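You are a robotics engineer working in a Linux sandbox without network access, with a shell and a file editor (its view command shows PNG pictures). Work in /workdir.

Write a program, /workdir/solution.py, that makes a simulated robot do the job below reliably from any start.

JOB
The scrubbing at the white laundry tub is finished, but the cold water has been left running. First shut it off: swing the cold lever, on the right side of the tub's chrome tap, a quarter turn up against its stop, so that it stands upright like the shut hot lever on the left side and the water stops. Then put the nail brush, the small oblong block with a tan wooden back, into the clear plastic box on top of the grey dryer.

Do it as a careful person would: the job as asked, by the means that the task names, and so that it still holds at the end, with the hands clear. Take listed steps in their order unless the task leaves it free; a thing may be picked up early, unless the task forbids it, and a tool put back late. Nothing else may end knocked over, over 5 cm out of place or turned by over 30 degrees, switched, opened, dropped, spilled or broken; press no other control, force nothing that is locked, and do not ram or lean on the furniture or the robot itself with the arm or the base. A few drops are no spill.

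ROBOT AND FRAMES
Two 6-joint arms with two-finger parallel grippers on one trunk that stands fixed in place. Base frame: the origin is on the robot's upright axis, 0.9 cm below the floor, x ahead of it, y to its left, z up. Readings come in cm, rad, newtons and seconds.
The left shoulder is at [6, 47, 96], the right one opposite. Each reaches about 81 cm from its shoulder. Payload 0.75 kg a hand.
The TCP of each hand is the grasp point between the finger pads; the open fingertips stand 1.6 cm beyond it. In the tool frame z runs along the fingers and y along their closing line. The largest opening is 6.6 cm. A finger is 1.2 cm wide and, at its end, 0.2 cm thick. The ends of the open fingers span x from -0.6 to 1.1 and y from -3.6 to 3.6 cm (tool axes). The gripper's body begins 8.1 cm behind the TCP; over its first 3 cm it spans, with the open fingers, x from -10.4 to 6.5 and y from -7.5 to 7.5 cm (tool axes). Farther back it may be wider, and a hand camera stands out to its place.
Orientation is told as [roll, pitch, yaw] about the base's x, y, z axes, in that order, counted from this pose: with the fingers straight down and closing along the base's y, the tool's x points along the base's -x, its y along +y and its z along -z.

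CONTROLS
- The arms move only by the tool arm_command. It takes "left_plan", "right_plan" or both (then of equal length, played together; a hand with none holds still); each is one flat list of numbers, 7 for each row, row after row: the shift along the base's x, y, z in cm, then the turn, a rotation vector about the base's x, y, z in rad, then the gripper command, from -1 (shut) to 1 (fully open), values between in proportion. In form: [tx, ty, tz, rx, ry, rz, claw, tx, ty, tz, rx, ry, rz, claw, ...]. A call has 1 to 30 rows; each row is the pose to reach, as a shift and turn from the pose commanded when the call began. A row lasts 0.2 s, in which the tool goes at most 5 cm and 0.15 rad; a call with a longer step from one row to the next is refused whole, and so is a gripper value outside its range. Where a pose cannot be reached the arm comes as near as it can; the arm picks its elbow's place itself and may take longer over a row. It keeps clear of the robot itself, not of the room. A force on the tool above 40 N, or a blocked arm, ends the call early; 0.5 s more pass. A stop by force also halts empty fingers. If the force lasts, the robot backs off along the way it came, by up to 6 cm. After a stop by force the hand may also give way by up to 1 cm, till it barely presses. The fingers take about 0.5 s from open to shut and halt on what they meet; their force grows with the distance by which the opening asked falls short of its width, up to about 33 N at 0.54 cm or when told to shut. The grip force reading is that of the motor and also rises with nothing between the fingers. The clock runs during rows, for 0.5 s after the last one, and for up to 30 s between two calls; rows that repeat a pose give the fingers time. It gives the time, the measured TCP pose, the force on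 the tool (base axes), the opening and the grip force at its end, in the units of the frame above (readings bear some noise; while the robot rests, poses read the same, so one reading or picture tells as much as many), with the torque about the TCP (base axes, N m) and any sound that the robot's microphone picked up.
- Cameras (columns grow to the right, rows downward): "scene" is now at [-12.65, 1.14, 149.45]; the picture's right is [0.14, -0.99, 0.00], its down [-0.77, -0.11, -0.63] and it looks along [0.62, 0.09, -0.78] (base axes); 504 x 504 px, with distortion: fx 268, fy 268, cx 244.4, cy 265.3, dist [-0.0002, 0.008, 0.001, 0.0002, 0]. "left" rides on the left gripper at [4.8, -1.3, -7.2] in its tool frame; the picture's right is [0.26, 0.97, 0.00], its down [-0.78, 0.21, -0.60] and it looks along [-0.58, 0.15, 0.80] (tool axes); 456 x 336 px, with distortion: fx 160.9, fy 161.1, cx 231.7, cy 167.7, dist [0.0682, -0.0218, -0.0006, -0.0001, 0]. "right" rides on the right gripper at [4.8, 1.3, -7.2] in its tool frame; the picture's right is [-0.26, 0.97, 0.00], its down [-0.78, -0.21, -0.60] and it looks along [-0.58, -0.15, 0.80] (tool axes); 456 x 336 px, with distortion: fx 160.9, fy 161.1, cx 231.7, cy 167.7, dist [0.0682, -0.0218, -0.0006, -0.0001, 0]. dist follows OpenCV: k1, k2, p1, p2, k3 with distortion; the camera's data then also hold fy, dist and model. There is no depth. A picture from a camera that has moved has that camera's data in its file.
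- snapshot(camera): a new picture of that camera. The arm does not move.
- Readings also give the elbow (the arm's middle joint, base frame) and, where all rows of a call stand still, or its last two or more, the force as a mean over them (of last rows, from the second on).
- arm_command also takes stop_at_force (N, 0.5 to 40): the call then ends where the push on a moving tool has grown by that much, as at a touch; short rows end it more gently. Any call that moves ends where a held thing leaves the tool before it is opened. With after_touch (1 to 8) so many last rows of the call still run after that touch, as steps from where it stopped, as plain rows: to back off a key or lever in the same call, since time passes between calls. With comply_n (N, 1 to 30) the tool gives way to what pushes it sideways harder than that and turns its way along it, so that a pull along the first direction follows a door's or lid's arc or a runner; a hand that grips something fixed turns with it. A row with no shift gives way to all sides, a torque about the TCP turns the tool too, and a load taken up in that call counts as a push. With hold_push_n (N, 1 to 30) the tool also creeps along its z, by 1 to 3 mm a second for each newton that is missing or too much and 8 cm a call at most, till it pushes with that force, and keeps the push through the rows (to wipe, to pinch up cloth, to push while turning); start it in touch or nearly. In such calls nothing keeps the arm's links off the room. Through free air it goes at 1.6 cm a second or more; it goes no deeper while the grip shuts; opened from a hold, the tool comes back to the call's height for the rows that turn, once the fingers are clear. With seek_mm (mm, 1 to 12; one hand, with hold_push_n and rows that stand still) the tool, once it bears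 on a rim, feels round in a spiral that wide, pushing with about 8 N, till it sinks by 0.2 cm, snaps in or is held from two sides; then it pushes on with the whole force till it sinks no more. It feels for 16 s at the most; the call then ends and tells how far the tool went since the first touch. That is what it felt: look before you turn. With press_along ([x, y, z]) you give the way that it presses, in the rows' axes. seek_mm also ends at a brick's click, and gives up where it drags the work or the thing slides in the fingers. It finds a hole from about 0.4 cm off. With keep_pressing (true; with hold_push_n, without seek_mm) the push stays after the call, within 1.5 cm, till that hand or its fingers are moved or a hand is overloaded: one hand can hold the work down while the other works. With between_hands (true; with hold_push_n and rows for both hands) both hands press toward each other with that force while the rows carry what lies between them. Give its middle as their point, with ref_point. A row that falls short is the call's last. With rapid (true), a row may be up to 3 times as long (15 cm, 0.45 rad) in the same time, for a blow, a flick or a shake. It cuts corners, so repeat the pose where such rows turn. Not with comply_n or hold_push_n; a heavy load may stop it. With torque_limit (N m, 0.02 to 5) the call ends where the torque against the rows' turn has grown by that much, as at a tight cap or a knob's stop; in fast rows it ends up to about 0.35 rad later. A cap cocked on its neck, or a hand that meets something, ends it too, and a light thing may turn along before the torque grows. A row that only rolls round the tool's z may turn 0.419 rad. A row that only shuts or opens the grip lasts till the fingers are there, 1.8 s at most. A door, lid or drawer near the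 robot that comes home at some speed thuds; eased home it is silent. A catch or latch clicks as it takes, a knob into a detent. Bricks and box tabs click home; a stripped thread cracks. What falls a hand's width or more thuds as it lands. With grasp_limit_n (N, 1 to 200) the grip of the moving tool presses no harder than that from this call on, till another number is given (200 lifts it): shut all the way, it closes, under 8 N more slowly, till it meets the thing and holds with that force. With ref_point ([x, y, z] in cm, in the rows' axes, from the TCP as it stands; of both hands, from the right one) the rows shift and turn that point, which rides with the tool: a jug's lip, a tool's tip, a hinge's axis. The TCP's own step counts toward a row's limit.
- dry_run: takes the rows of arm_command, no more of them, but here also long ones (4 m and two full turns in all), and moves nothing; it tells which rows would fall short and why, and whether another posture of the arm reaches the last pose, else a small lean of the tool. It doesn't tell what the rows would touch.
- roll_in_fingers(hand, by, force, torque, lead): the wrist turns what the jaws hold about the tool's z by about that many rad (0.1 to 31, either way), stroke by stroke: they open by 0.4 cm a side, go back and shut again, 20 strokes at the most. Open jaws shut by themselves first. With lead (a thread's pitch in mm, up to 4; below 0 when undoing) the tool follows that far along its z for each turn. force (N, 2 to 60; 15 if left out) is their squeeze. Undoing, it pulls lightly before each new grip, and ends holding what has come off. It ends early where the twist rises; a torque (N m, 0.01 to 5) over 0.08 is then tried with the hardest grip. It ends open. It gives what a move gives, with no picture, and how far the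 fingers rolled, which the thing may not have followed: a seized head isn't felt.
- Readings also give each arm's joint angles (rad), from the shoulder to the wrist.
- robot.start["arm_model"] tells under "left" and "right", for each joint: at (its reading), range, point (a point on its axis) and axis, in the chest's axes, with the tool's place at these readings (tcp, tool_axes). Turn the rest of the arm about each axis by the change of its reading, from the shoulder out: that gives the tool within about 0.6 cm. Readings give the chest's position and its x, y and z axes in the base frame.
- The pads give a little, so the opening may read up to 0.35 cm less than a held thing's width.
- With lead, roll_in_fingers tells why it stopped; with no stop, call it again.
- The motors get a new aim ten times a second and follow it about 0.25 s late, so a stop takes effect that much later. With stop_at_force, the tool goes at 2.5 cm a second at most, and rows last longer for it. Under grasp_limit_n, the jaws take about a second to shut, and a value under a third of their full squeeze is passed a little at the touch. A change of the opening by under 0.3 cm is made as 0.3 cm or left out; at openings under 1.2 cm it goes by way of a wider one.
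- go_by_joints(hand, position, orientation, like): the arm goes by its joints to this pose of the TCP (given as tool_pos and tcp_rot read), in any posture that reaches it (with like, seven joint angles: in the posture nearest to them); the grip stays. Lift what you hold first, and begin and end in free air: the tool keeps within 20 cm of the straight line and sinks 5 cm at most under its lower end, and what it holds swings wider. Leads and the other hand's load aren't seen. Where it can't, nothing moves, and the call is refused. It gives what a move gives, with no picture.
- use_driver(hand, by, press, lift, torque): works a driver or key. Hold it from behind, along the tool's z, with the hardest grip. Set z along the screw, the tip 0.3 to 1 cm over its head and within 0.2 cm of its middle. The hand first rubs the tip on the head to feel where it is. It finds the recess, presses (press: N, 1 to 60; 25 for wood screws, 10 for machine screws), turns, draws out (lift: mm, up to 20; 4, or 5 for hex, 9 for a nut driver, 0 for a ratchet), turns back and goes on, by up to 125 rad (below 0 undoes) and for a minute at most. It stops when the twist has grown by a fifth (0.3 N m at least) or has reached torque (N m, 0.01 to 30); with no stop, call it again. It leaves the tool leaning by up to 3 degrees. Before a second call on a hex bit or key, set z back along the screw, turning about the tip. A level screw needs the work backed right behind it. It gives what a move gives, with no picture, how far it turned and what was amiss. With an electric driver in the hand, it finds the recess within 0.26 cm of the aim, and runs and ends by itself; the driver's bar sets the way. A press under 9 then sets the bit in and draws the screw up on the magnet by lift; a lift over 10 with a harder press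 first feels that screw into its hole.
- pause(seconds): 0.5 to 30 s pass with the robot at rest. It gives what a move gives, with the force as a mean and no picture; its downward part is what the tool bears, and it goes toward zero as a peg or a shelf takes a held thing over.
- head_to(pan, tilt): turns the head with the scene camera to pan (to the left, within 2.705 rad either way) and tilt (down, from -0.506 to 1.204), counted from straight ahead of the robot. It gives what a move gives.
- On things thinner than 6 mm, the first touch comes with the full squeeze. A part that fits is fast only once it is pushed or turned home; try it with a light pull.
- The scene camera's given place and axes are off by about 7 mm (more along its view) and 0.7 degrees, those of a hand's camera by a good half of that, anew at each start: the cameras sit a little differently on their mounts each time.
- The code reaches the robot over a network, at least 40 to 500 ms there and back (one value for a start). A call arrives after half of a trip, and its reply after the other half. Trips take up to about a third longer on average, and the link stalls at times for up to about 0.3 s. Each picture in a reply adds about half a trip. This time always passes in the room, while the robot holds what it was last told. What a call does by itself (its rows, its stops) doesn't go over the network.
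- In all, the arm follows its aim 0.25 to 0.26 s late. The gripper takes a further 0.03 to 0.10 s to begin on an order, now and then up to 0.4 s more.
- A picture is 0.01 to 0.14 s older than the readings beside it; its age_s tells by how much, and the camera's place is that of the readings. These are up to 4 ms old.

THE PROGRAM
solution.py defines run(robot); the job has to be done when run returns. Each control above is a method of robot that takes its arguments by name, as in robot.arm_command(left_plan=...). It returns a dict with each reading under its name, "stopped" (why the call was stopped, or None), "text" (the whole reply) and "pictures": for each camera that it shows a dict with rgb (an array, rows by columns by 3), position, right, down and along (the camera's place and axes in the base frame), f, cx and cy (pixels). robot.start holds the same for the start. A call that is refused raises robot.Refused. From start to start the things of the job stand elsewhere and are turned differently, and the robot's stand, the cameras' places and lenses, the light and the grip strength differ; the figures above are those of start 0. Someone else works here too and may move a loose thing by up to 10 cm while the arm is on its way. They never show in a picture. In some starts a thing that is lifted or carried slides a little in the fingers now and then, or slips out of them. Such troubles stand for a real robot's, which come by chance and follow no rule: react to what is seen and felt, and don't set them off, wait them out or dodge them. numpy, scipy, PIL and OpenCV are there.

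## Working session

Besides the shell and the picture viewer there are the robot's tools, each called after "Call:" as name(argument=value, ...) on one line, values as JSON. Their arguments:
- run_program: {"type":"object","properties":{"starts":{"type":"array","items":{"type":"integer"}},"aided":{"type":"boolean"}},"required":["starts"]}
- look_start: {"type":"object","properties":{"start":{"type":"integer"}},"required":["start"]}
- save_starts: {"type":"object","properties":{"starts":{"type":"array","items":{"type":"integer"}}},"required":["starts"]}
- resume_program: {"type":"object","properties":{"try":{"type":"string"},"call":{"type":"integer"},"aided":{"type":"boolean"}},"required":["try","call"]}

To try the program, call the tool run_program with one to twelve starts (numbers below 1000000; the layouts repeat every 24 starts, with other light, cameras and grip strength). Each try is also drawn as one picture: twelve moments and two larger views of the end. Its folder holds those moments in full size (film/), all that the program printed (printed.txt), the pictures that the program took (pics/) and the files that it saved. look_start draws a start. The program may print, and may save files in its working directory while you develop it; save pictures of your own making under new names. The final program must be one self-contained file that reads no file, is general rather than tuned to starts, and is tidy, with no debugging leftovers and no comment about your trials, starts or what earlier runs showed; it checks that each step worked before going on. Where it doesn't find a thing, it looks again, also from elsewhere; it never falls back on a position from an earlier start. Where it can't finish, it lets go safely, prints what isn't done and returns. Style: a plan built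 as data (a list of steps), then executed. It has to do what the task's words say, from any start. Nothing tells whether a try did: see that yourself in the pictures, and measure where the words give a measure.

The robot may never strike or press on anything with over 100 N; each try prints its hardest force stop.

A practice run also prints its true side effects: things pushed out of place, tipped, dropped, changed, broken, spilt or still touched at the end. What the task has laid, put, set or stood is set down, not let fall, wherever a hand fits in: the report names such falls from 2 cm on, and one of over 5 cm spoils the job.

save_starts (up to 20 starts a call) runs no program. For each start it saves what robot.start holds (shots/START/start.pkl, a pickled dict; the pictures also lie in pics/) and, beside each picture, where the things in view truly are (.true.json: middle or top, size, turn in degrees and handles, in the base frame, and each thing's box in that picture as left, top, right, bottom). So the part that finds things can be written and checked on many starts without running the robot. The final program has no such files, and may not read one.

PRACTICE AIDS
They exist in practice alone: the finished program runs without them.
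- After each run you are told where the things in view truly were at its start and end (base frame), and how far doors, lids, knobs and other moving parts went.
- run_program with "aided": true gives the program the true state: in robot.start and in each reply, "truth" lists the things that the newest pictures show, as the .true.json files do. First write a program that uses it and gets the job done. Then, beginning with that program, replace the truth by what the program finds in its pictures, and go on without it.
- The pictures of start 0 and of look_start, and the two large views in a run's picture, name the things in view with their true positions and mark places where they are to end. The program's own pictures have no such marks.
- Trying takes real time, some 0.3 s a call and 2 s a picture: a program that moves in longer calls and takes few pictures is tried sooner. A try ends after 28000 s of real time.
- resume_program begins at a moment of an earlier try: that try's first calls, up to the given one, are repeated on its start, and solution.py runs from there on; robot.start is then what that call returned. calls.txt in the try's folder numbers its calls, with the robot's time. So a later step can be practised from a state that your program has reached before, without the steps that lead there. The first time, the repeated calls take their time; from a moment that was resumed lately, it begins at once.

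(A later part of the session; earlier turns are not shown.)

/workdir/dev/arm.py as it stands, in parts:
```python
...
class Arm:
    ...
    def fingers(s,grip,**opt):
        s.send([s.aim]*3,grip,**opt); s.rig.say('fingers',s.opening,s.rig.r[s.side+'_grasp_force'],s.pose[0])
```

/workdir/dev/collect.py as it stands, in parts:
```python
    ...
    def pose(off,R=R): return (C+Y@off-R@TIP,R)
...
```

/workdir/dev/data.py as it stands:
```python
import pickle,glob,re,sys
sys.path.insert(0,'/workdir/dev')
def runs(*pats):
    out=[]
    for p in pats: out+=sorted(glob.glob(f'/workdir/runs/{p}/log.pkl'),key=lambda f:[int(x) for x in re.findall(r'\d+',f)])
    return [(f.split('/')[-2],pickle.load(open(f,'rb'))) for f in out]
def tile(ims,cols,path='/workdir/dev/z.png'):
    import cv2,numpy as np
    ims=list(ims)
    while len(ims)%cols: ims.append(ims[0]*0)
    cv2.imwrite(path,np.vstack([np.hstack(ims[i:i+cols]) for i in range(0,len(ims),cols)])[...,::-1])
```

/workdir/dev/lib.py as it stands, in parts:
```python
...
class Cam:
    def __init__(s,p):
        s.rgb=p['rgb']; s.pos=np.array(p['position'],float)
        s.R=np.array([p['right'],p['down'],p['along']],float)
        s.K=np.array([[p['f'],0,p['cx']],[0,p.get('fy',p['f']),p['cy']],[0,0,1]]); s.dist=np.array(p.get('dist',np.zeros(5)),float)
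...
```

View /workdir/dev/z.png

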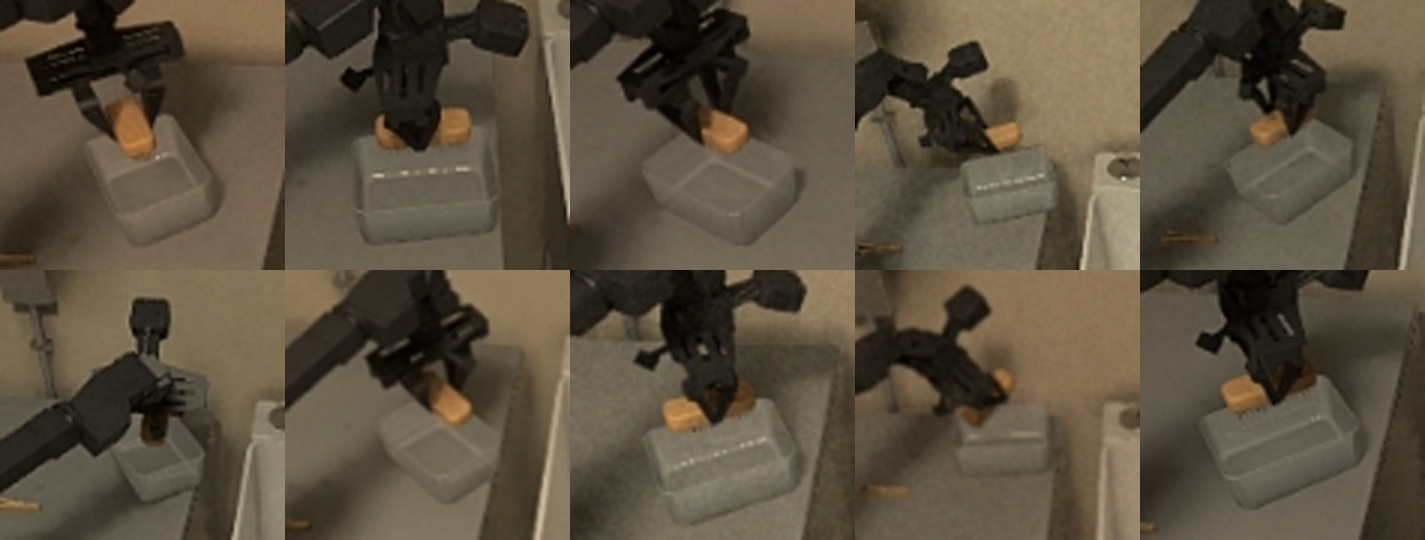

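```bash
mkdir -p /workdir/src; cd /workdir; cat > src/p1.py <<'EOF'
"""Shut the cold lever of the laundry tap, then put the nail brush into the clear box.

Lengths are in cm, angles in rad. The head camera finds things roughly. The camera of the
working hand then measures them in that arm's own readings, together with the "skew": the
small turn by which the hand truly differs from what is read.
"""
import itertools
from collections import namedtuple

import cv2
import numpy as np
from scipy.ndimage import map_coordinates
from scipy.optimize import least_squares
from scipy.spatial.transform import Rotation


class Failed(Exception):
    """A step did not work; `back_to` is the step from which the plan is taken up again."""

    def __init__(self, why, back_to=None):
        super().__init__(why)
        self.back_to = back_to


# ---------------------------------------------------------------- geometry

UP = np.array([0.0, 0.0, 1.0])
FINGERS_DOWN = np.diag([-1.0, 1.0, -1.0])


def turn(roll=0.0, pitch=0.0, yaw=0.0):
    angles = np.stack(np.broadcast_arrays(roll, pitch, yaw), -1)
    return Rotation.from_euler("xyz", angles).as_matrix()


def unit(vectors):
    return vectors / np.maximum(np.linalg.norm(vectors, axis=-1, keepdims=True), 1e-9)


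def grid(*axes):
    return np.array(list(itertools.product(*axes)), float)


class Pose:
    """A place p and an orientation R; both may have a leading batch axis."""

    def __init__(self, p=(0, 0, 0), R=np.eye(3)):
        self.p, self.R = np.asarray(p, float), np.asarray(R, float)

    def __matmul__(self, other):
        return Pose(self.p + (self.R @ other.p[..., None])[..., 0], self.R @ other.R)

    def inverse(self):
        back = np.swapaxes(self.R, -1, -2)
        return Pose(-(back @ self.p[..., None])[..., 0], back)

    def point(self, local):
        return self.p + self.R @ np.asarray(local, float)

    def points(self, local):
        return local @ np.swapaxes(self.R, -1, -2) + self.p[..., None, :]

    def shifted(self, by):
        return Pose(self.p + by, self.R)

    def distance(self, other):
        return np.linalg.norm(other.p - self.p)

    def turn_to(self, other):
        return Rotation.from_matrix(other.R @ self.R.T).as_rotvec()

    def line_to(self, other, step, swing):
        """Evenly spaced poses up to `other`, at most `step` cm and `swing` rad apart."""
        spin = self.turn_to(other)
        count = int(max(self.distance(other) / step, np.linalg.norm(spin) / swing)) + 1
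        return [Pose(self.p + t * (other.p - self.p), Rotation.from_rotvec(t * spin).as_matrix() @ self.R)
                for t in np.arange(1, count + 1) / count]

    @property
    def yaw(self):
        return np.arctan2(self.R[1, 0], self.R[0, 0])


def level(values, roll=0.0):
    """The pose for values [x, y, z, yaw, ...]."""
    return Pose(values[..., :3], turn(roll, 0.0, values[..., 3]))


def climb(score, start, spread, rounds=16, tries=160):
    """Maximise a score of many parameter rows at once; gives the best row and its score."""
    dice = np.random.default_rng(0)
    best = mean = np.array(start, float)
    cover = np.diag(np.square(spread))
    for _ in range(rounds):
        rows = np.vstack([best, dice.multivariate_normal(mean, cover, tries)])
        values = score(rows)
        top = rows[np.argsort(-values)[:tries // 8]]
        cover = 0.4 * cover + 0.6 * (top - mean).T @ (top - mean) / len(top)
        best, mean = top[0], top.mean(0)
    return best, values.max()


def ring(length, width, radius, z):
    """Corner points of a rounded rectangle."""
    return np.array([(a * (length / 2 - radius + radius * np.cos(t)), b * (width / 2 - radius + radius * np.sin(t)), z)
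                     for a in (-1, 1) for b in (-1, 1) for t in np.linspace(0, np.pi / 2, 4)])


def strokes(corners, count):
    """Short pieces [piece, end, xyz] along the line through the corners."""
    corners = np.array(corners, float)
    points = [np.linspace(a, b, count + 1) for a, b in zip(corners, corners[1:])]
    return np.vstack([np.stack([line[:-1], line[1:]], 1) for line in points])


# ---------------------------------------------------------------- shapes of the things

# The room's frame has its origin in the blue cap on the cold lever's hub, x toward the wall.
TUB_TOP, DRYER_TOP = -4.1, -6.05
DRYER_X, DRYER_Y = (-55.3, 2.0), (42.5, 102.0)
ROOM_EDGES = np.vstack([
    strokes([(x, y, TUB_TOP) for x, y in ((-55, 35), (3.3, 35), (3.3, -20), (-55, -20), (-55, 35))], 20),
    strokes([(DRYER_X[i], DRYER_Y[j], DRYER_TOP) for i, j in ((1, 0), (0, 0), (0, 1))], 20)])

# The box's frame is in the middle of its foot, the brush's in the middle of its wooden back.
BOX_HEIGHT, BOX_FLOOR = 6.0, 0.4
BOX = np.vstack([ring(15.0, 11.0, 1.5, BOX_HEIGHT), ring(13.8, 9.8, 1.3, 0.1)])
WOOD = np.vstack([ring(9.0, 3.1, 0.8, 0.9), ring(9.5, 3.6, 1.0, 0.6), ring(9.5, 3.6, 1.0, -0.6), ring(9.0, 3.1, 0.8, -0.9)])


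EOF
cat > src/p2.py <<'EOF'
# ---------------------------------------------------------------- pictures

class View:
    """A picture as three channels (light, bluish, wooden) with its camera's pose and lens."""

    def __init__(self, picture, tool=None, mount=(0, 0, 0)):
        self.tool = tool or Pose()
        axes = np.transpose([picture[key] for key in ("right", "down", "along")])
        self.camera = Pose(picture["position"], axes).shifted(self.tool.R @ mount)
        self.focus = np.array([picture["f"], picture.get("fy", picture["f"])])
        self.middle = np.array([picture["cx"], picture["cy"]])
        self.lens = np.array(picture.get("dist", np.zeros(5)), float)
        self.rgb = cv2.GaussianBlur(np.asarray(picture["rgb"], np.float32), (0, 0), 0.8)
        red, green, blue = self.rgb.transpose(2, 0, 1)
        self.light = np.log(self.rgb.mean(2) + 8)
        self.bluish = np.log((green + 4) * (blue + 4)) / 2 - np.log(red + 4)
        self.wooden = np.log(red + 20) - np.log(blue + 20)

    def project(self, points):
        local = (points - self.camera.p) @ self.camera.R
        flat = local[..., :2] / np.maximum(local[..., 2:], 0.3)
        r2 = np.minimum((flat ** 2).sum(-1, keepdims=True), 3.5)
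        k1, k2, p1, p2 = self.lens[:4]
        slant = np.array([p2, p1])
        bent = flat * (1 + k1 * r2 + k2 * r2 ** 2 + 2 * (flat @ slant)[..., None]) + r2 * slant
        return bent * self.focus + self.middle

    def shows(self, pixels):
        return ((pixels >= 0) & (pixels <= np.subtract(self.light.shape[::-1], 1))).all(-1)

    def apparent(self, pose, skew):
        """Where a thing seems to be to a hand camera that is turned by `skew` about its TCP."""
        return Pose(self.tool.p, np.swapaxes(skew, -1, -2)) @ pose.shifted(-self.tool.p)

    def edges(self, pieces, pose):
        """Pixels and normals of the pieces made by strokes()."""
        start, end = (self.project(pose.points(pieces[:, i])) for i in (0, 1))
        return (start + end) / 2, unit((end - start)[..., ::-1] * [-1, 1])

    def outline(self, body, poses, count=72):
        """Evenly spaced pixels and inward normals round a convex body, for a batch of poses."""
        pixels = self.project(poses.points(body))
        around = np.linspace(0, 2 * np.pi, 33)
        reach = np.stack([np.cos(around), np.sin(around)], 1) @ np.swapaxes(pixels, 1, 2)
        batch = np.arange(len(pixels))[:, None]
        corners = pixels[batch, reach.argmax(2)]
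        sides = np.diff(corners, axis=1)
        ends = np.linalg.norm(sides, axis=2).cumsum(1)
        stations = ends[:, -1:] * (np.arange(count) + 0.5) / count
        side = (stations[:, :, None] > ends[:, None, :]).sum(2)
        along = unit(sides[batch, side])
        points = corners[batch, side + 1] - along * (ends[batch, side] - stations)[..., None]
        return points, along[..., ::-1] * [-1, 1]

    def step(self, channel, pixels, normals, gap, scale):
        """How much a channel rises along the normals, softly limited to between -1 and 1."""
        inner, outer = pixels + gap * normals, pixels - gap * normals
        rise = sample(channel, inner) - sample(channel, outer)
        return np.nan_to_num(rise / np.hypot(rise, scale)) * (self.shows(inner) & self.shows(outer))


def sample(channel, pixels):
    return map_coordinates(channel, [pixels[..., 1], pixels[..., 0]], order=1, mode="nearest")


def sharpen(score, start, spread, gaps):
    """Climb a score(rows, gap) with ever narrower gaps across the edges."""
    best, spread = np.array(start, float), np.array(spread, float)
    for gap in gaps:
        best, value = climb(lambda rows: score(rows, gap), best, spread * gap / gaps[0])
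    return best, value


def best_of(score, candidates, spread, gaps, keep=4):
    """Sharpen the most promising candidates that lie apart from each other; gives the best."""
    values = np.concatenate([score(part, gaps[0]) for part in np.array_split(candidates, len(candidates) // 1000 + 1)])
    found = []
    for _ in range(keep):
        start = candidates[values.argmax()]
        values[(abs(candidates - start) <= 2.5 * np.array(spread)).all(1)] = -np.inf
        found.append(sharpen(score, start, spread, gaps))
    return max(found, key=lambda result: result[1])


def find_room(view):
    """The room's frame, from the edges of the tub and of the dryer's top, and the quality of the fit."""
    def score(rows, gap):
        return view.step(view.light, *view.edges(ROOM_EDGES, level(rows)), gap, 0.15).mean(1)

    candidates = grid(np.arange(66, 92, 2.0), np.arange(-62, -4, 2.0), [91.0], np.arange(-0.28, 0.24, 0.04))
    best, value = best_of(score, candidates, [1.5, 1.5, 1.5, 0.03], (4, 1.2))
    return level(best), value


def box_fit(view, poses, gap):
    pixels, normals = view.outline(BOX, poses)
    tint = view.step(view.bluish, pixels, normals, gap + 0.6, 0.025)
    return (tint + 0.4 * abs(view.step(view.light, pixels, normals, gap, 0.05))).mean(1)


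def brush_fit(view, poses, gap):
    return view.step(view.wooden, *view.outline(WOOD, poses), gap, 0.35).mean(1)


def find_on_dryer(view, room, fit, height, pitch):
    """Search the dryer's top for the level pose that `fit` likes best; gives it and its quality."""
    spots = grid(np.arange(*DRYER_X, pitch), np.arange(*DRYER_Y, pitch), [DRYER_TOP + height], np.arange(8) * np.pi / 8)
    spots[:, :3] = room.points(spots[:, :3])
    best, value = best_of(lambda rows, gap: fit(view, level(rows), gap), spots, [1.2, 1.2, 0, 0.2], (3, 1.2))
    return level(best), value


EOF
cat > dev/mk.sh <<'EOF'
cd /workdir; cat src/p[1-8].py > dev/sol.py
EOF
sh dev/mk.sh; cat > dev/t.py <<'EOF'
from data import *
from sol import *
import time
np.set_printoptions(precision=2,suppress=True,linewidth=170)
wrap=lambda a:(a+90)%180-90
E=[]
for name,L in runs('009_*','011_*'):
    l=[l for l in L if l['tag']=='room'][0]; v=View(l['pic']); T=l['truth']; t=T['cold tap']
    true=Pose(t['pivot'],turn(yaw=t['axis'][0]))@Pose([0,-3.2,0]); t0=time.time()
    room,q=find_room(v); t1=time.time(); fix=true@room.inverse()
    box,qb=find_on_dryer(v,room,box_fit,0,2.); t2=time.time(); br,qr=find_on_dryer(v,room,brush_fit,2.5,1.5); t3=time.time()
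    eb=(fix@box).p-T['food tub']['centre']+3*UP; er=(fix@br).p-T['nail brush']['centre']-.8*UP
    print(name[4:],room.p-true.p,'%.1f q%.2f'%(np.degrees(room.yaw-true.yaw),q),'box',eb[:2],'%.0f q%.2f'%(wrap(np.degrees(box.yaw)-90-T['food tub']['yaw']),qb),'brush',er[:2],'%.0f q%.2f'%(wrap(np.degrees(br.yaw)-T['nail brush']['yaw']),qr))
    E.append(np.r_[room.p-true.p,eb[:2],er[:2]])
print(np.mean(E,0),np.std(E,0),t1-t0,t2-t1,t3-t2)
EOF
cd dev; python3 t.py
```

```text
start1 [ 0.78 -0.41  1.61] 0.3 q0.83 box [ 1.86 -0.37] 3 q1.13 brush [-0.09 -0.59] 1 q0.64
start2 [-1.24 -0.13  0.14] 0.5 q0.69 box [ 1.11 -0.53] 1 q1.04 brush [0.93 0.21] 0 q0.66
start4 [-1.44  0.1   1.53] 0.1 q0.83 box [ 1.31 -0.37] -4 q1.17 brush [ 0.03 -0.68] -0 q0.61
start10 [1.21 1.48 0.25] 0.2 q0.78 box [2.06 0.07] -3 q1.13 brush [ 0.32 -0.15] 0 q0.64
start24 [ 0.52  0.37 -0.4 ] 0.2 q0.82 box [1.22 0.66] -0 q1.04 brush [ 0.41 -0.  ] 1 q0.63
start25 [ 0.71 -0.34  0.43] -0.4 q0.84 box [1.56 0.32] -3 q1.09 brush [-0.07 -0.24] -0 q0.63
start26 [-0.37  1.85 -0.61] 0.3 q0.74 box [ 0.87 -0.94] 1 q1.06 brush [ 0.36 -0.21] 0 q0.67
start27 [0.22 0.65 0.1 ] 0.5 q0.83 box [ 0.8  -0.19] -0 q0.99 brush [ 0.43 -0.33] 1 q0.64
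start28 [-1.04 -0.29  0.5 ] 0.6 q0.88 box [ 1.37 -0.73] -2 q1.15 brush [ 0.06 -0.63] -1 q0.63
start29 [1.23 0.31 0.09] -0.5 q0.80 box [1.47 0.47] 0 q1.00 brush [ 0.4  -0.35] 1 q0.65
start30 [-1.09 -1.2   2.15] 0.7 q0.81 box [ 1.85 -0.07] 5 q1.03 brush [ 0.32 -0.14] 2 q0.65
start31 [-0.81 -0.43 -0.7 ] -0.6 q0.82 box [1.84 0.13] 1 q1.12 brush [0.49 0.15] -2 q0.65
start32 [-0.34 -0.32  0.63] -0.1 q0.80 box [ 0.83 -0.23] 1 q1.02 brush [ 0.35 -0.43] -1 q0.64
start33 [-1.02 -0.12 -0.51] 0.1 q0.80 box [0.61 0.3 ] 1 q1.00 brush [ 0.22 -0.16] -1 q0.65
start34 [1.38 1.06 0.35] 0.1 q0.76 box [2.93 0.33] -5 q1.10 brush [ 0.5  -0.25] -0 q0.63
start35 [ 0.56  1.11 -0.15] -0.1 q0.82 box [1.36 0.59] -0 q1.04 brush [ 0.5  -0.04] -1 q0.63
[-0.05  0.23  0.34  1.44 -0.04  0.32 -0.24] [0.95 0.79 0.79 0.56 0.46 0.25 0.25] 0.8753001689910889 0.7996981143951416 0.8070633411407471
```

```bash
cd /workdir; cat >> src/p2.py <<'EOF'
def find_mount(view, opening):
    """How far a hand's camera sits from its given place, from the edges of the open fingers."""
    y = opening / 2
    finger = np.vstack([strokes([(-1.55, y + 0.41, -2.4), (-0.11, y, 1.6), (0.86, y, 1.6)], 10),
                        strokes([(0.86, y + 0.29, 1.6), (1.6, y + 1.79, -2.0)], 10)])
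    pieces = np.vstack([finger[:, ::-1], finger * [1, -1, 1]])

    def score(rows, gap):
        return view.step(view.light, *view.edges(pieces, view.tool @ Pose(-rows)), gap, 1.0).mean(1)

    return sharpen(score, [0, 0, 0], [0.4, 0.4, 0.4], (5, 1.2))[0]


def measure(views, fit, guess, doubt, roll=0.0):
    """Fit a level thing near `guess` [x, y, z, yaw, skew] to the views of one hand posture."""
    def quality(rows, gap):
        skew = Rotation.from_rotvec(rows[:, 4:]).as_matrix()
        return np.array([fit(view, view.apparent(level(rows, roll), skew), gap) for view in views])

    def score(rows, gap):
        return quality(rows, gap).sum(0) - 0.004 * (((rows - guess) / doubt) ** 2).sum(1)

    best, _ = sharpen(score, guess, doubt, (12, 4, 1.5))
    return best, quality(best[None], 1.5)[:, 0]


EOF
sh dev/mk.sh; cat >> dev/data.py <<'EOF'
def tool(l,h='left'):
    from sol import Pose,turn,FINGERS_DOWN
    return Pose(l['r'][h+'_tool_pos'],turn(*l['r'][h+'_tcp_rot'])@FINGERS_DOWN)
def draw(v,body,pose,sc=1,im=None,col=(0,255,0)):
    import cv2,numpy as np
    from sol import Pose
    if im is None: im=cv2.resize(np.clip(v.rgb*1.3,0,255).astype(np.uint8),None,fx=sc,fy=sc,interpolation=cv2.INTER_CUBIC)
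    for u in v.outline(body,Pose(pose.p[None],pose.R[None]))[0][0]: cv2.circle(im,tuple(np.round((u+.5)*sc-.5).astype(int)),1,col,-1)
    return im
EOF
cat > dev/t.py <<'EOF'
from data import *
from sol import *
import time,cap
np.set_printoptions(precision=2,suppress=True,linewidth=170)
ims=[]
for name,L in runs('011_*'):
    l=[l for l in L if l['tag']=='fingers' and l['cam']=='left'][0]
    B=[l for l in L if l['tag'] in('brush','atbrush')][-4:]
    mt=find_mount(View(l['pic'],tool(l)),l['r']['left_opening']); m2=find_mount(View(B[0]['pic'],tool(B[0])),l['r']['left_opening'])
    V=[View(b['pic'],tool(b),mt) for b in B]; t=B[-2]['truth']['nail brush']; g=np.r_[t['centre']+.8*UP,np.radians(t['yaw']),0,0,0]
    d=np.array([1.3,1.3,1,.06,.05,.05,.05]); t0=time.time()
    x1,q1=measure(V[:1],brush_fit,g,d); x3,q3=measure(V[:3],brush_fit,x1,d);x,q=measure(V,brush_fit,x3,d)
    print(name[9:],mt,m2-mt,(x-g)[:3],np.degrees(x-g)[3:].round(1),q,(x1-x)[:3],(x3-x)[:3])
    if len(ims)<16:
      for v in V[::3]: ims.append(draw(v,WOOD,v.apparent(level(x),Rotation.from_rotvec(x[4:]).as_matrix()))[::-1,::-1][100:,80:360])
print(time.time()-t0)
tile(ims,6)
EOF
cd dev; python3 t.py
```

```text
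24 [ 0.36 -0.04 -0.65] [ 0.1   0.   -0.03] [-0.18 -0.33 -0.09] [ 0.4  0.4  1.5 -1.5] [0.63 0.66 0.67 0.61] [0.03 0.07 0.75] [0.02 0.02 0.14]
25 [-0.03  0.2   0.24] [ 0.14  0.04 -0.04] [-0.06 -0.06  0.  ] [1.8 0.1 2.5 1.1] [0.61 0.61 0.57 0.47] [0.08 0.12 0.73] [-0.01 -0.02 -0.01]
26 [-0.37  0.04 -0.46] [ 0.08  0.   -0.09] [ 0.09  0.02 -0.2 ] [ 2.7  0.4 -0.6 -3.4] [0.66 0.67 0.67 0.61] [ 0.18 -0.11  0.36] [-0.04 -0.02  0.07]
27 [-0.21 -0.44  0.22] [-0.03  0.04  0.02] [-0.   -0.01 -0.08] [-0.5 -0.8  0.2  1.1] [0.7  0.7  0.69 0.63] [-0.21  0.03  0.28] [-0.02 -0.01  0.08]
28 [-0.76  0.08  0.45] [-0.07  0.08  0.04] [ 0.24 -0.83  0.07] [-1.6 -3.   2.4  4.5] [0.63 0.6  0.56 0.45] [0.19 0.05 0.55] [-0.01  0.   -0.09]
29 [-0.63  0.33  0.17] [-0.03  0.04 -0.  ] [-0.27 -0.25 -0.05] [-0.3  2.1 -1.2 -0.3] [0.67 0.66 0.64 0.61] [-0.14 -0.32  0.37] [ 0.04 -0.04  0.11]
30 [-0.1   0.52 -0.09] [-0.01  0.04  0.03] [-0.32 -0.54 -0.  ] [ 0.3 -1.2  1.2  2.3] [0.69 0.67 0.58 0.52] [0.02 0.2  0.01] [-0.09 -0.02 -0.09]
31 [-0.54  0.22  0.38] [-0.02 -0.04  0.03] [0.14 0.42 0.07] [ 3.4  4.5 -4.2 -1.2] [0.68 0.59 0.51 0.39] [-0.6  -0.85  0.05] [-0.   -0.02 -0.02]
32 [-0.11  0.04  0.3 ] [-0.   -0.06  0.01] [-0.09  0.24  0.33] [ 1.5  3.1 -3.9 -2.7] [0.57 0.61 0.63 0.58] [-0.84 -0.51  0.95] [-0.04 -0.02  0.2 ]
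33 [0.12 0.34 0.42] [0.02 0.01 0.03] [ 0.14  0.2  -0.16] [ 0.1 -0.9 -0.7 -0.8] [0.62 0.63 0.67 0.64] [-0.28 -0.41  0.56] [-0.02 -0.    0.1 ]
34 [-0.46  0.32  0.27] [-0.02  0.02  0.02] [ 0.08  0.06 -0.07] [ 0.4  0.3 -0.6  0.7] [0.63 0.62 0.56 0.42] [0.3  0.12 0.52] [-0.02 -0.04  0.02]
35 [-0.3   0.6   0.22] [ 0.02  0.1  -0.02] [-0.2  -0.12  0.02] [ 0.5  1.7 -2.  -0.3] [0.66 0.67 0.69 0.65] [-0.17 -0.66  0.43] [-0.01 -0.04  0.06]
1.5622472763061523
```

View /workdir/dev/z.png

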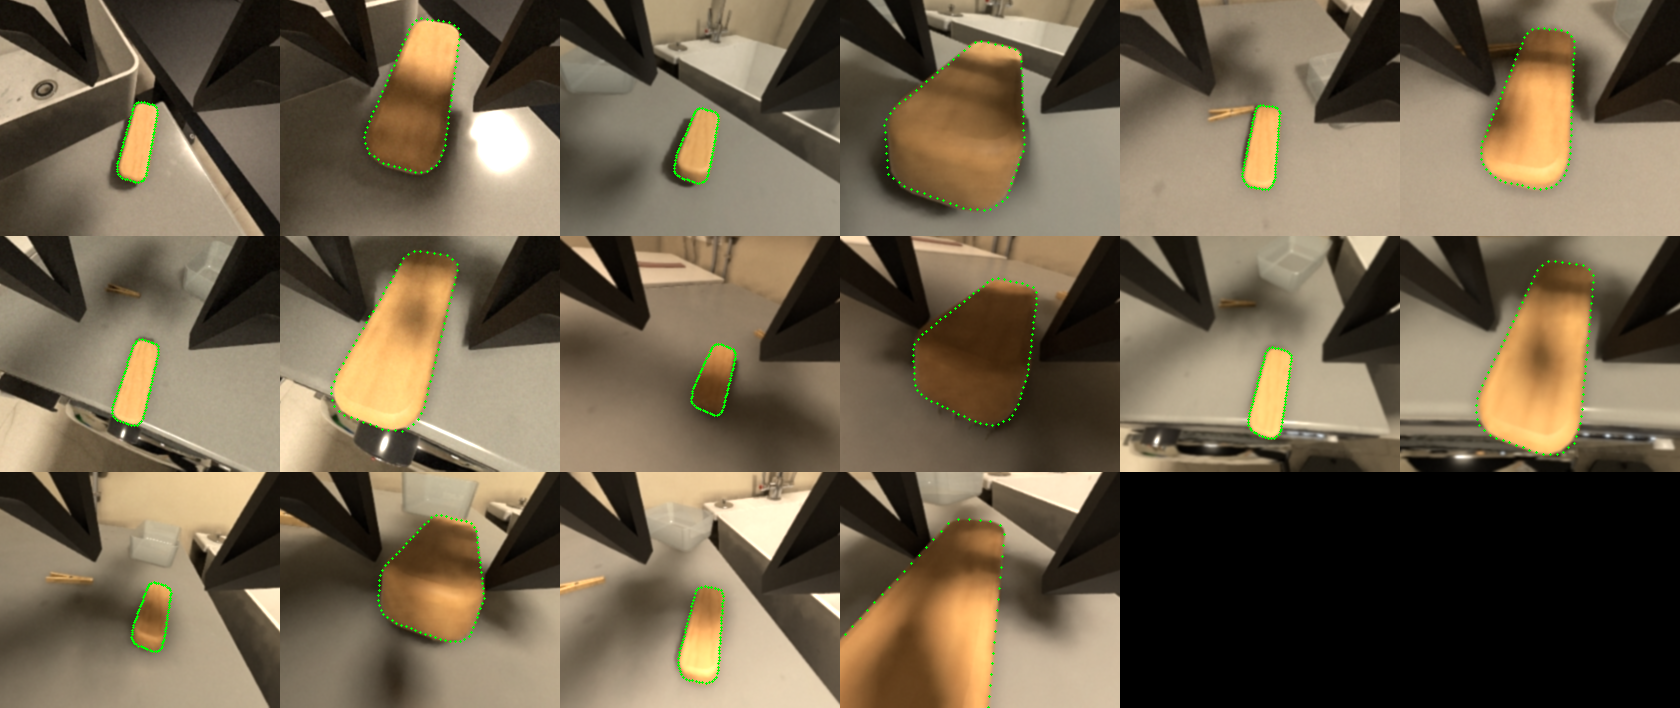

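```bash
cd /workdir; cat >> src/p2.py <<'EOF'
def find_cap(view, expected):
    """The pixel of the blue cap near where it is expected, or None."""
    balanced = view.rgb / view.rgb.mean((0, 1))
    rows, columns = np.indices(view.light.shape)
    u, v = view.project(expected)
    blue = (balanced[..., 2] - 1.3 * balanced[..., 0]) * (np.hypot(columns - u, rows - v) < 60)
    peak = np.unravel_index(cv2.GaussianBlur(blue, (0, 0), 1.2).argmax(), blue.shape)
    if blue[peak] < 0.2:
        return None
    patches = cv2.connectedComponents((blue > 0.3 * blue[peak]).astype(np.uint8))[1]
    weights = blue * (patches == patches[peak])
    return np.array([np.average(columns, weights=weights), np.average(rows, weights=weights)])


def cross_sights(sights, guess):
    """The point seen in all (view, pixel) sights, the hand's skew, and the worst miss in pixels."""
    def misses(x):
        skew = Rotation.from_rotvec(x[3:]).as_matrix()
        return np.ravel([view.project(view.apparent(Pose(x[:3]), skew).p) - pixel for view, pixel in sights])

    x = least_squares(lambda x: np.r_[misses(x), (x[:3] - guess) / 1.5, x[3:] / 0.05], np.r_[guess, 0, 0, 0]).x
    return x[:3], Rotation.from_rotvec(x[3:]).as_matrix(), abs(misses(x)).max()


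EOF
sh dev/mk.sh; cat > dev/t.py <<'EOF'
from data import *
from sol import *
np.set_printoptions(precision=2,suppress=True,linewidth=170)
ims=[]
for name,L in runs('011_*'):
    l=[l for l in L if l['tag']=='fingers' and l['cam']=='right'][0]
    mt=find_mount(View(l['pic'],tool(l,'right')),l['r']['right_opening']); t=l['truth']['cold tap']
    true=Pose(t['pivot'],turn(yaw=t['axis'][0]))@Pose([0,-3.2,0])
    V=[View(b['pic'],tool(b,'right'),mt) for b in L if b['tag'] in('tap','after') and b['cam']=='right']
    S=[(v,find_cap(v,true.p)) for v in V]
    p,D,miss=cross_sights(S[:5],true.p); hub=Pose(p,true.R)
    print(name[9:],p-true.p,'%.2f'%miss,[None if u is None else v.project(v.apparent(hub,D).p)-u for v,u in S[5:]])
    for v,u in S[6:]:
        h=v.apparent(hub,D); im=cv2.resize(v.rgb.astype(np.uint8),None,fx=3,fy=3,interpolation=cv2.INTER_CUBIC)
        for z in range(8):
            for y,c in((0,(0,255,0)),(1,(255,0,0))): cv2.circle(im,tuple((v.project(h.point([0,y,z]))*3+1).round().astype(int)),1,c,-1)
        a,b=(v.project(h.p)*3).astype(int); im=np.pad(im,((100,0),(0,0),(0,0)))[b+60:b+370,a-70:a+210]; ims.append(im[::-1,::-1])
tile(ims,6)
EOF
cd dev; python3 t.py
```

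```text
24 [-0.78  0.43  0.41] 0.52 [array([-0.1,  0.2]), array([-1.13,  0.4 ])]
25 [-0.65  2.03 -0.  ] 0.60 [array([0.27, 0.45]), array([-0.17,  1.8 ])]
26 [ 0.02 -0.86  0.19] 0.42 [array([-2.73, -0.17]), array([-4.41,  0.71])]
27 [ 0.28  1.66 -0.37] 0.65 [array([ 0.65, -0.13]), array([0.71, 0.32])]
28 [-0.99 -0.61  0.72] 1.18 [array([0.23, 0.45]), array([-1.11,  0.04])]
29 [ 0.44  0.87 -0.42] 0.60 [array([0.05, 0.14]), array([ 0.59, -0.23])]
30 [ 0.74 -1.88  0.46] 0.91 [array([ 0.14, -0.94]), array([ 0.18, -1.28])]
31 [ 0.23 -2.47  0.65] 0.97 [array([ 0.15, -0.03]), array([-0.47, -0.74])]
32 [ 0.14 -0.83  0.13] 0.34 [array([ 0.36, -0.25]), array([-0.07, -0.65])]
33 [ 0.95  0.76 -0.52] 0.84 [array([ 0.43, -0.37]), array([ 1.64, -0.73])]
34 [-0.61 -0.78  0.4 ] 0.40 [array([0.49, 0.4 ]), array([-0.64, -0.4 ])]
35 [-1.29  0.15  0.63] 0.89 [array([-0.1 ,  0.51]), array([-1.66,  0.97])]
```

View /workdir/dev/z.png

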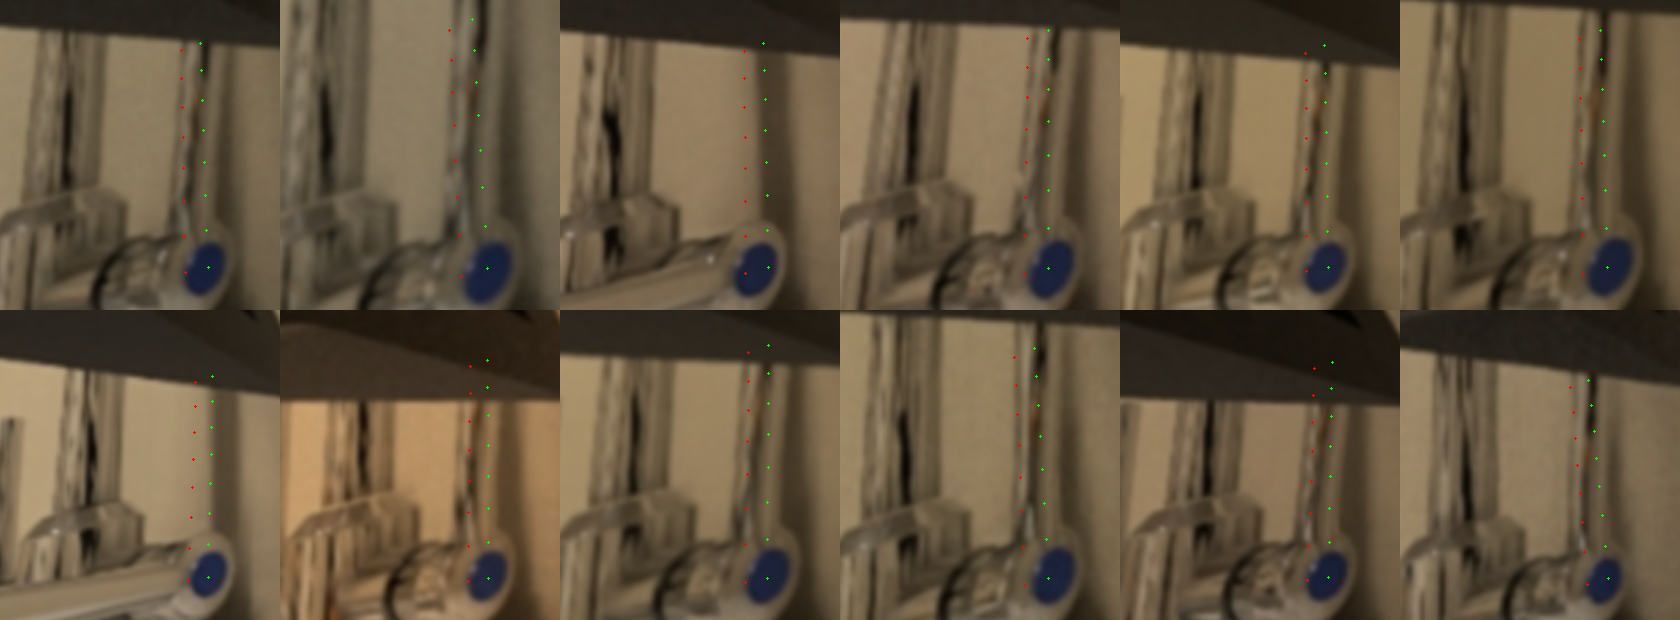

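```bash
cd /workdir; cat >> src/p2.py <<'EOF'
def lever_lean(view, hub):
    """How far the cold lever leans forward, seen from the right; a quarter turn if it is not near upright.

    The chrome rod shows fine streaks, unlike the wall before it and the shadows on that wall."""
    streaks = abs(view.light - cv2.GaussianBlur(view.light, (0, 0), 1.2))
    leans = np.radians(np.arange(-8, 20, 0.5))
    levers = hub @ Pose(R=turn(pitch=-leans))

    def band(offsets):
        points = np.array([(x, 0.8 - 0.135 * z, z) for x in offsets for z in np.linspace(2.5, 6, 15)])
        return sample(streaks, view.project(levers.points(points))).mean(1)

    contrast = band(np.linspace(-0.7, 0, 8)) - 1.5 * band(np.linspace(-1.6, -1.0, 7))
    return leans[contrast.argmax()] if contrast.max() > 0.01 else np.pi / 2


EOF
sh dev/mk.sh; cat > dev/t.py <<'EOF'
from data import *
import sol
exec(open('sol.py').read().replace("return leans[contrast.argmax()] if contrast.max() > 0.01 else np.pi / 2","return np.array([np.degrees(leans[contrast.argmax()]),100*contrast.max()])"))
np.set_printoptions(precision=2,suppress=True,linewidth=170)
for name,L in runs('011_*'):
    l=[l for l in L if l['tag']=='fingers' and l['cam']=='right'][0]
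    mt=find_mount(View(l['pic'],tool(l,'right')),l['r']['right_opening']); t=l['truth']['cold tap']
    true=Pose(t['pivot'],turn(yaw=t['axis'][0]))@Pose([0,-3.2,0])
    V=[View(b['pic'],tool(b,'right'),mt) for b in L if b['tag'] in('tap','after') and b['cam']=='right']
    S=[(v,find_cap(v,true.p)) for v in V]
    p,D,miss=cross_sights(S[:5],true.p); hub=Pose(p,true.R)
    print(name[9:],[lever_lean(v,v.apparent(hub,D)) for v in V[5:]+V[:1]])
EOF
cd dev; python3 t.py
```

```text
24 [array([-8.  ,  1.55]), array([1.5 , 4.79]), array([10.5 ,  1.82])]
25 [array([-3.5 ,  2.02]), array([-0.5 ,  3.49]), array([3.5 , 1.24])]
26 [array([19.5 ,  1.41]), array([-2.5 ,  1.61]), array([17.5 ,  2.31])]
27 [array([-7.5 ,  2.97]), array([-2.  ,  4.12]), array([7.  , 1.98])]
28 [array([-1.5,  6.6]), array([1.5 , 5.72]), array([7.  , 2.11])]
29 [array([-8.  ,  3.81]), array([0.  , 4.92]), array([9.5 , 2.18])]
30 [array([14.  ,  0.81]), array([-5.5 ,  1.46]), array([19.5 , -0.21])]
31 [array([1.5 , 8.76]), array([3.5 , 4.92]), array([19.5 ,  0.76])]
32 [array([-0.5 ,  5.12]), array([1.5 , 4.97]), array([16.  ,  1.78])]
33 [array([-1.5 ,  3.41]), array([0.5 , 6.14]), array([17. ,  1.8])]
34 [array([-2.5 ,  9.31]), array([5.  , 3.23]), array([9.5 , 2.14])]
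35 [array([-1.5 ,  1.12]), array([-0.5,  7. ]), array([11. ,  2.1])]
```

```bash
cd /workdir; cat > dev/t.py <<'EOF'
from data import *
from sol import *
np.set_printoptions(precision=3,suppress=True,linewidth=170)
D=[]
for name,L in runs('011_*','009_*'):
    a,b=[l for l in L if l['tag'] in('room','after') and l['cam']=='scene']
    va,vb=View(a['pic']),View(b['pic']); D.append((name,find_room(va)[0],va,vb,b['truth']['cold tap']['now']))
t=np.linspace(0,2*np.pi,40,endpoint=False); C=np.c_[np.cos(t),np.sin(t),0*t]
def score(X):
    s=0
    for n,room,va,vb,now in D:
        if now<3:
            f=lambda r:sample(va.bluish-vb.bluish,va.project(room.points((X[:,None,:3]+r[:,None,None]*C).reshape(-1,3)))).reshape(len(X),-1).mean(1)
            s=s+f(X[:,3]-1)-f(X[:,3]+1)
    return s
x,v=climb(score,[-21,7.3,-32,8],[3,1,3,1],30); print(x,v)
for n,room,va,vb,now in D:
    f=lambda v,rs:np.median([sample(v.bluish,v.project(room.points(x[:3]+r*C))) for r in rs])
    print(n,now,np.array([f(v,x[3]-np.array([1.5,2.5,3.5]))-f(v,x[3]+np.array([1.5,2.5,3.5])) for v in(va,vb)]),end=' | ')
EOF
cd dev; python3 t.py
```

```text
[-26.014   8.362 -29.65    9.257] 0.27154052
011_start24 -0.0 [0.03  0.002] | 011_start25 -0.0 [0.031 0.001] | 011_start26 84.0 [0.027 0.027] | 011_start27 -0.0 [ 0.029 -0.001] | 011_start28 -0.0 [0.028 0.001] | 011_start29 -0.0 [0.03 0.  ] | 011_start30 84.1 [0.029 0.028] | 011_start31 -0.0 [0.029 0.001] | 011_start32 -0.0 [0.029 0.001] | 011_start33 -0.0 [ 0.028 -0.001] | 011_start34 -0.0 [ 0.027 -0.   ] | 011_start35 0.1 [0.032 0.002] | 009_start1 71.7 [0.028 0.031] | 009_start2 -0.0 [0.032 0.   ] | 009_start4 -0.0 [0.031 0.001] | 009_start10 -0.0 [0.031 0.001] | 
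```

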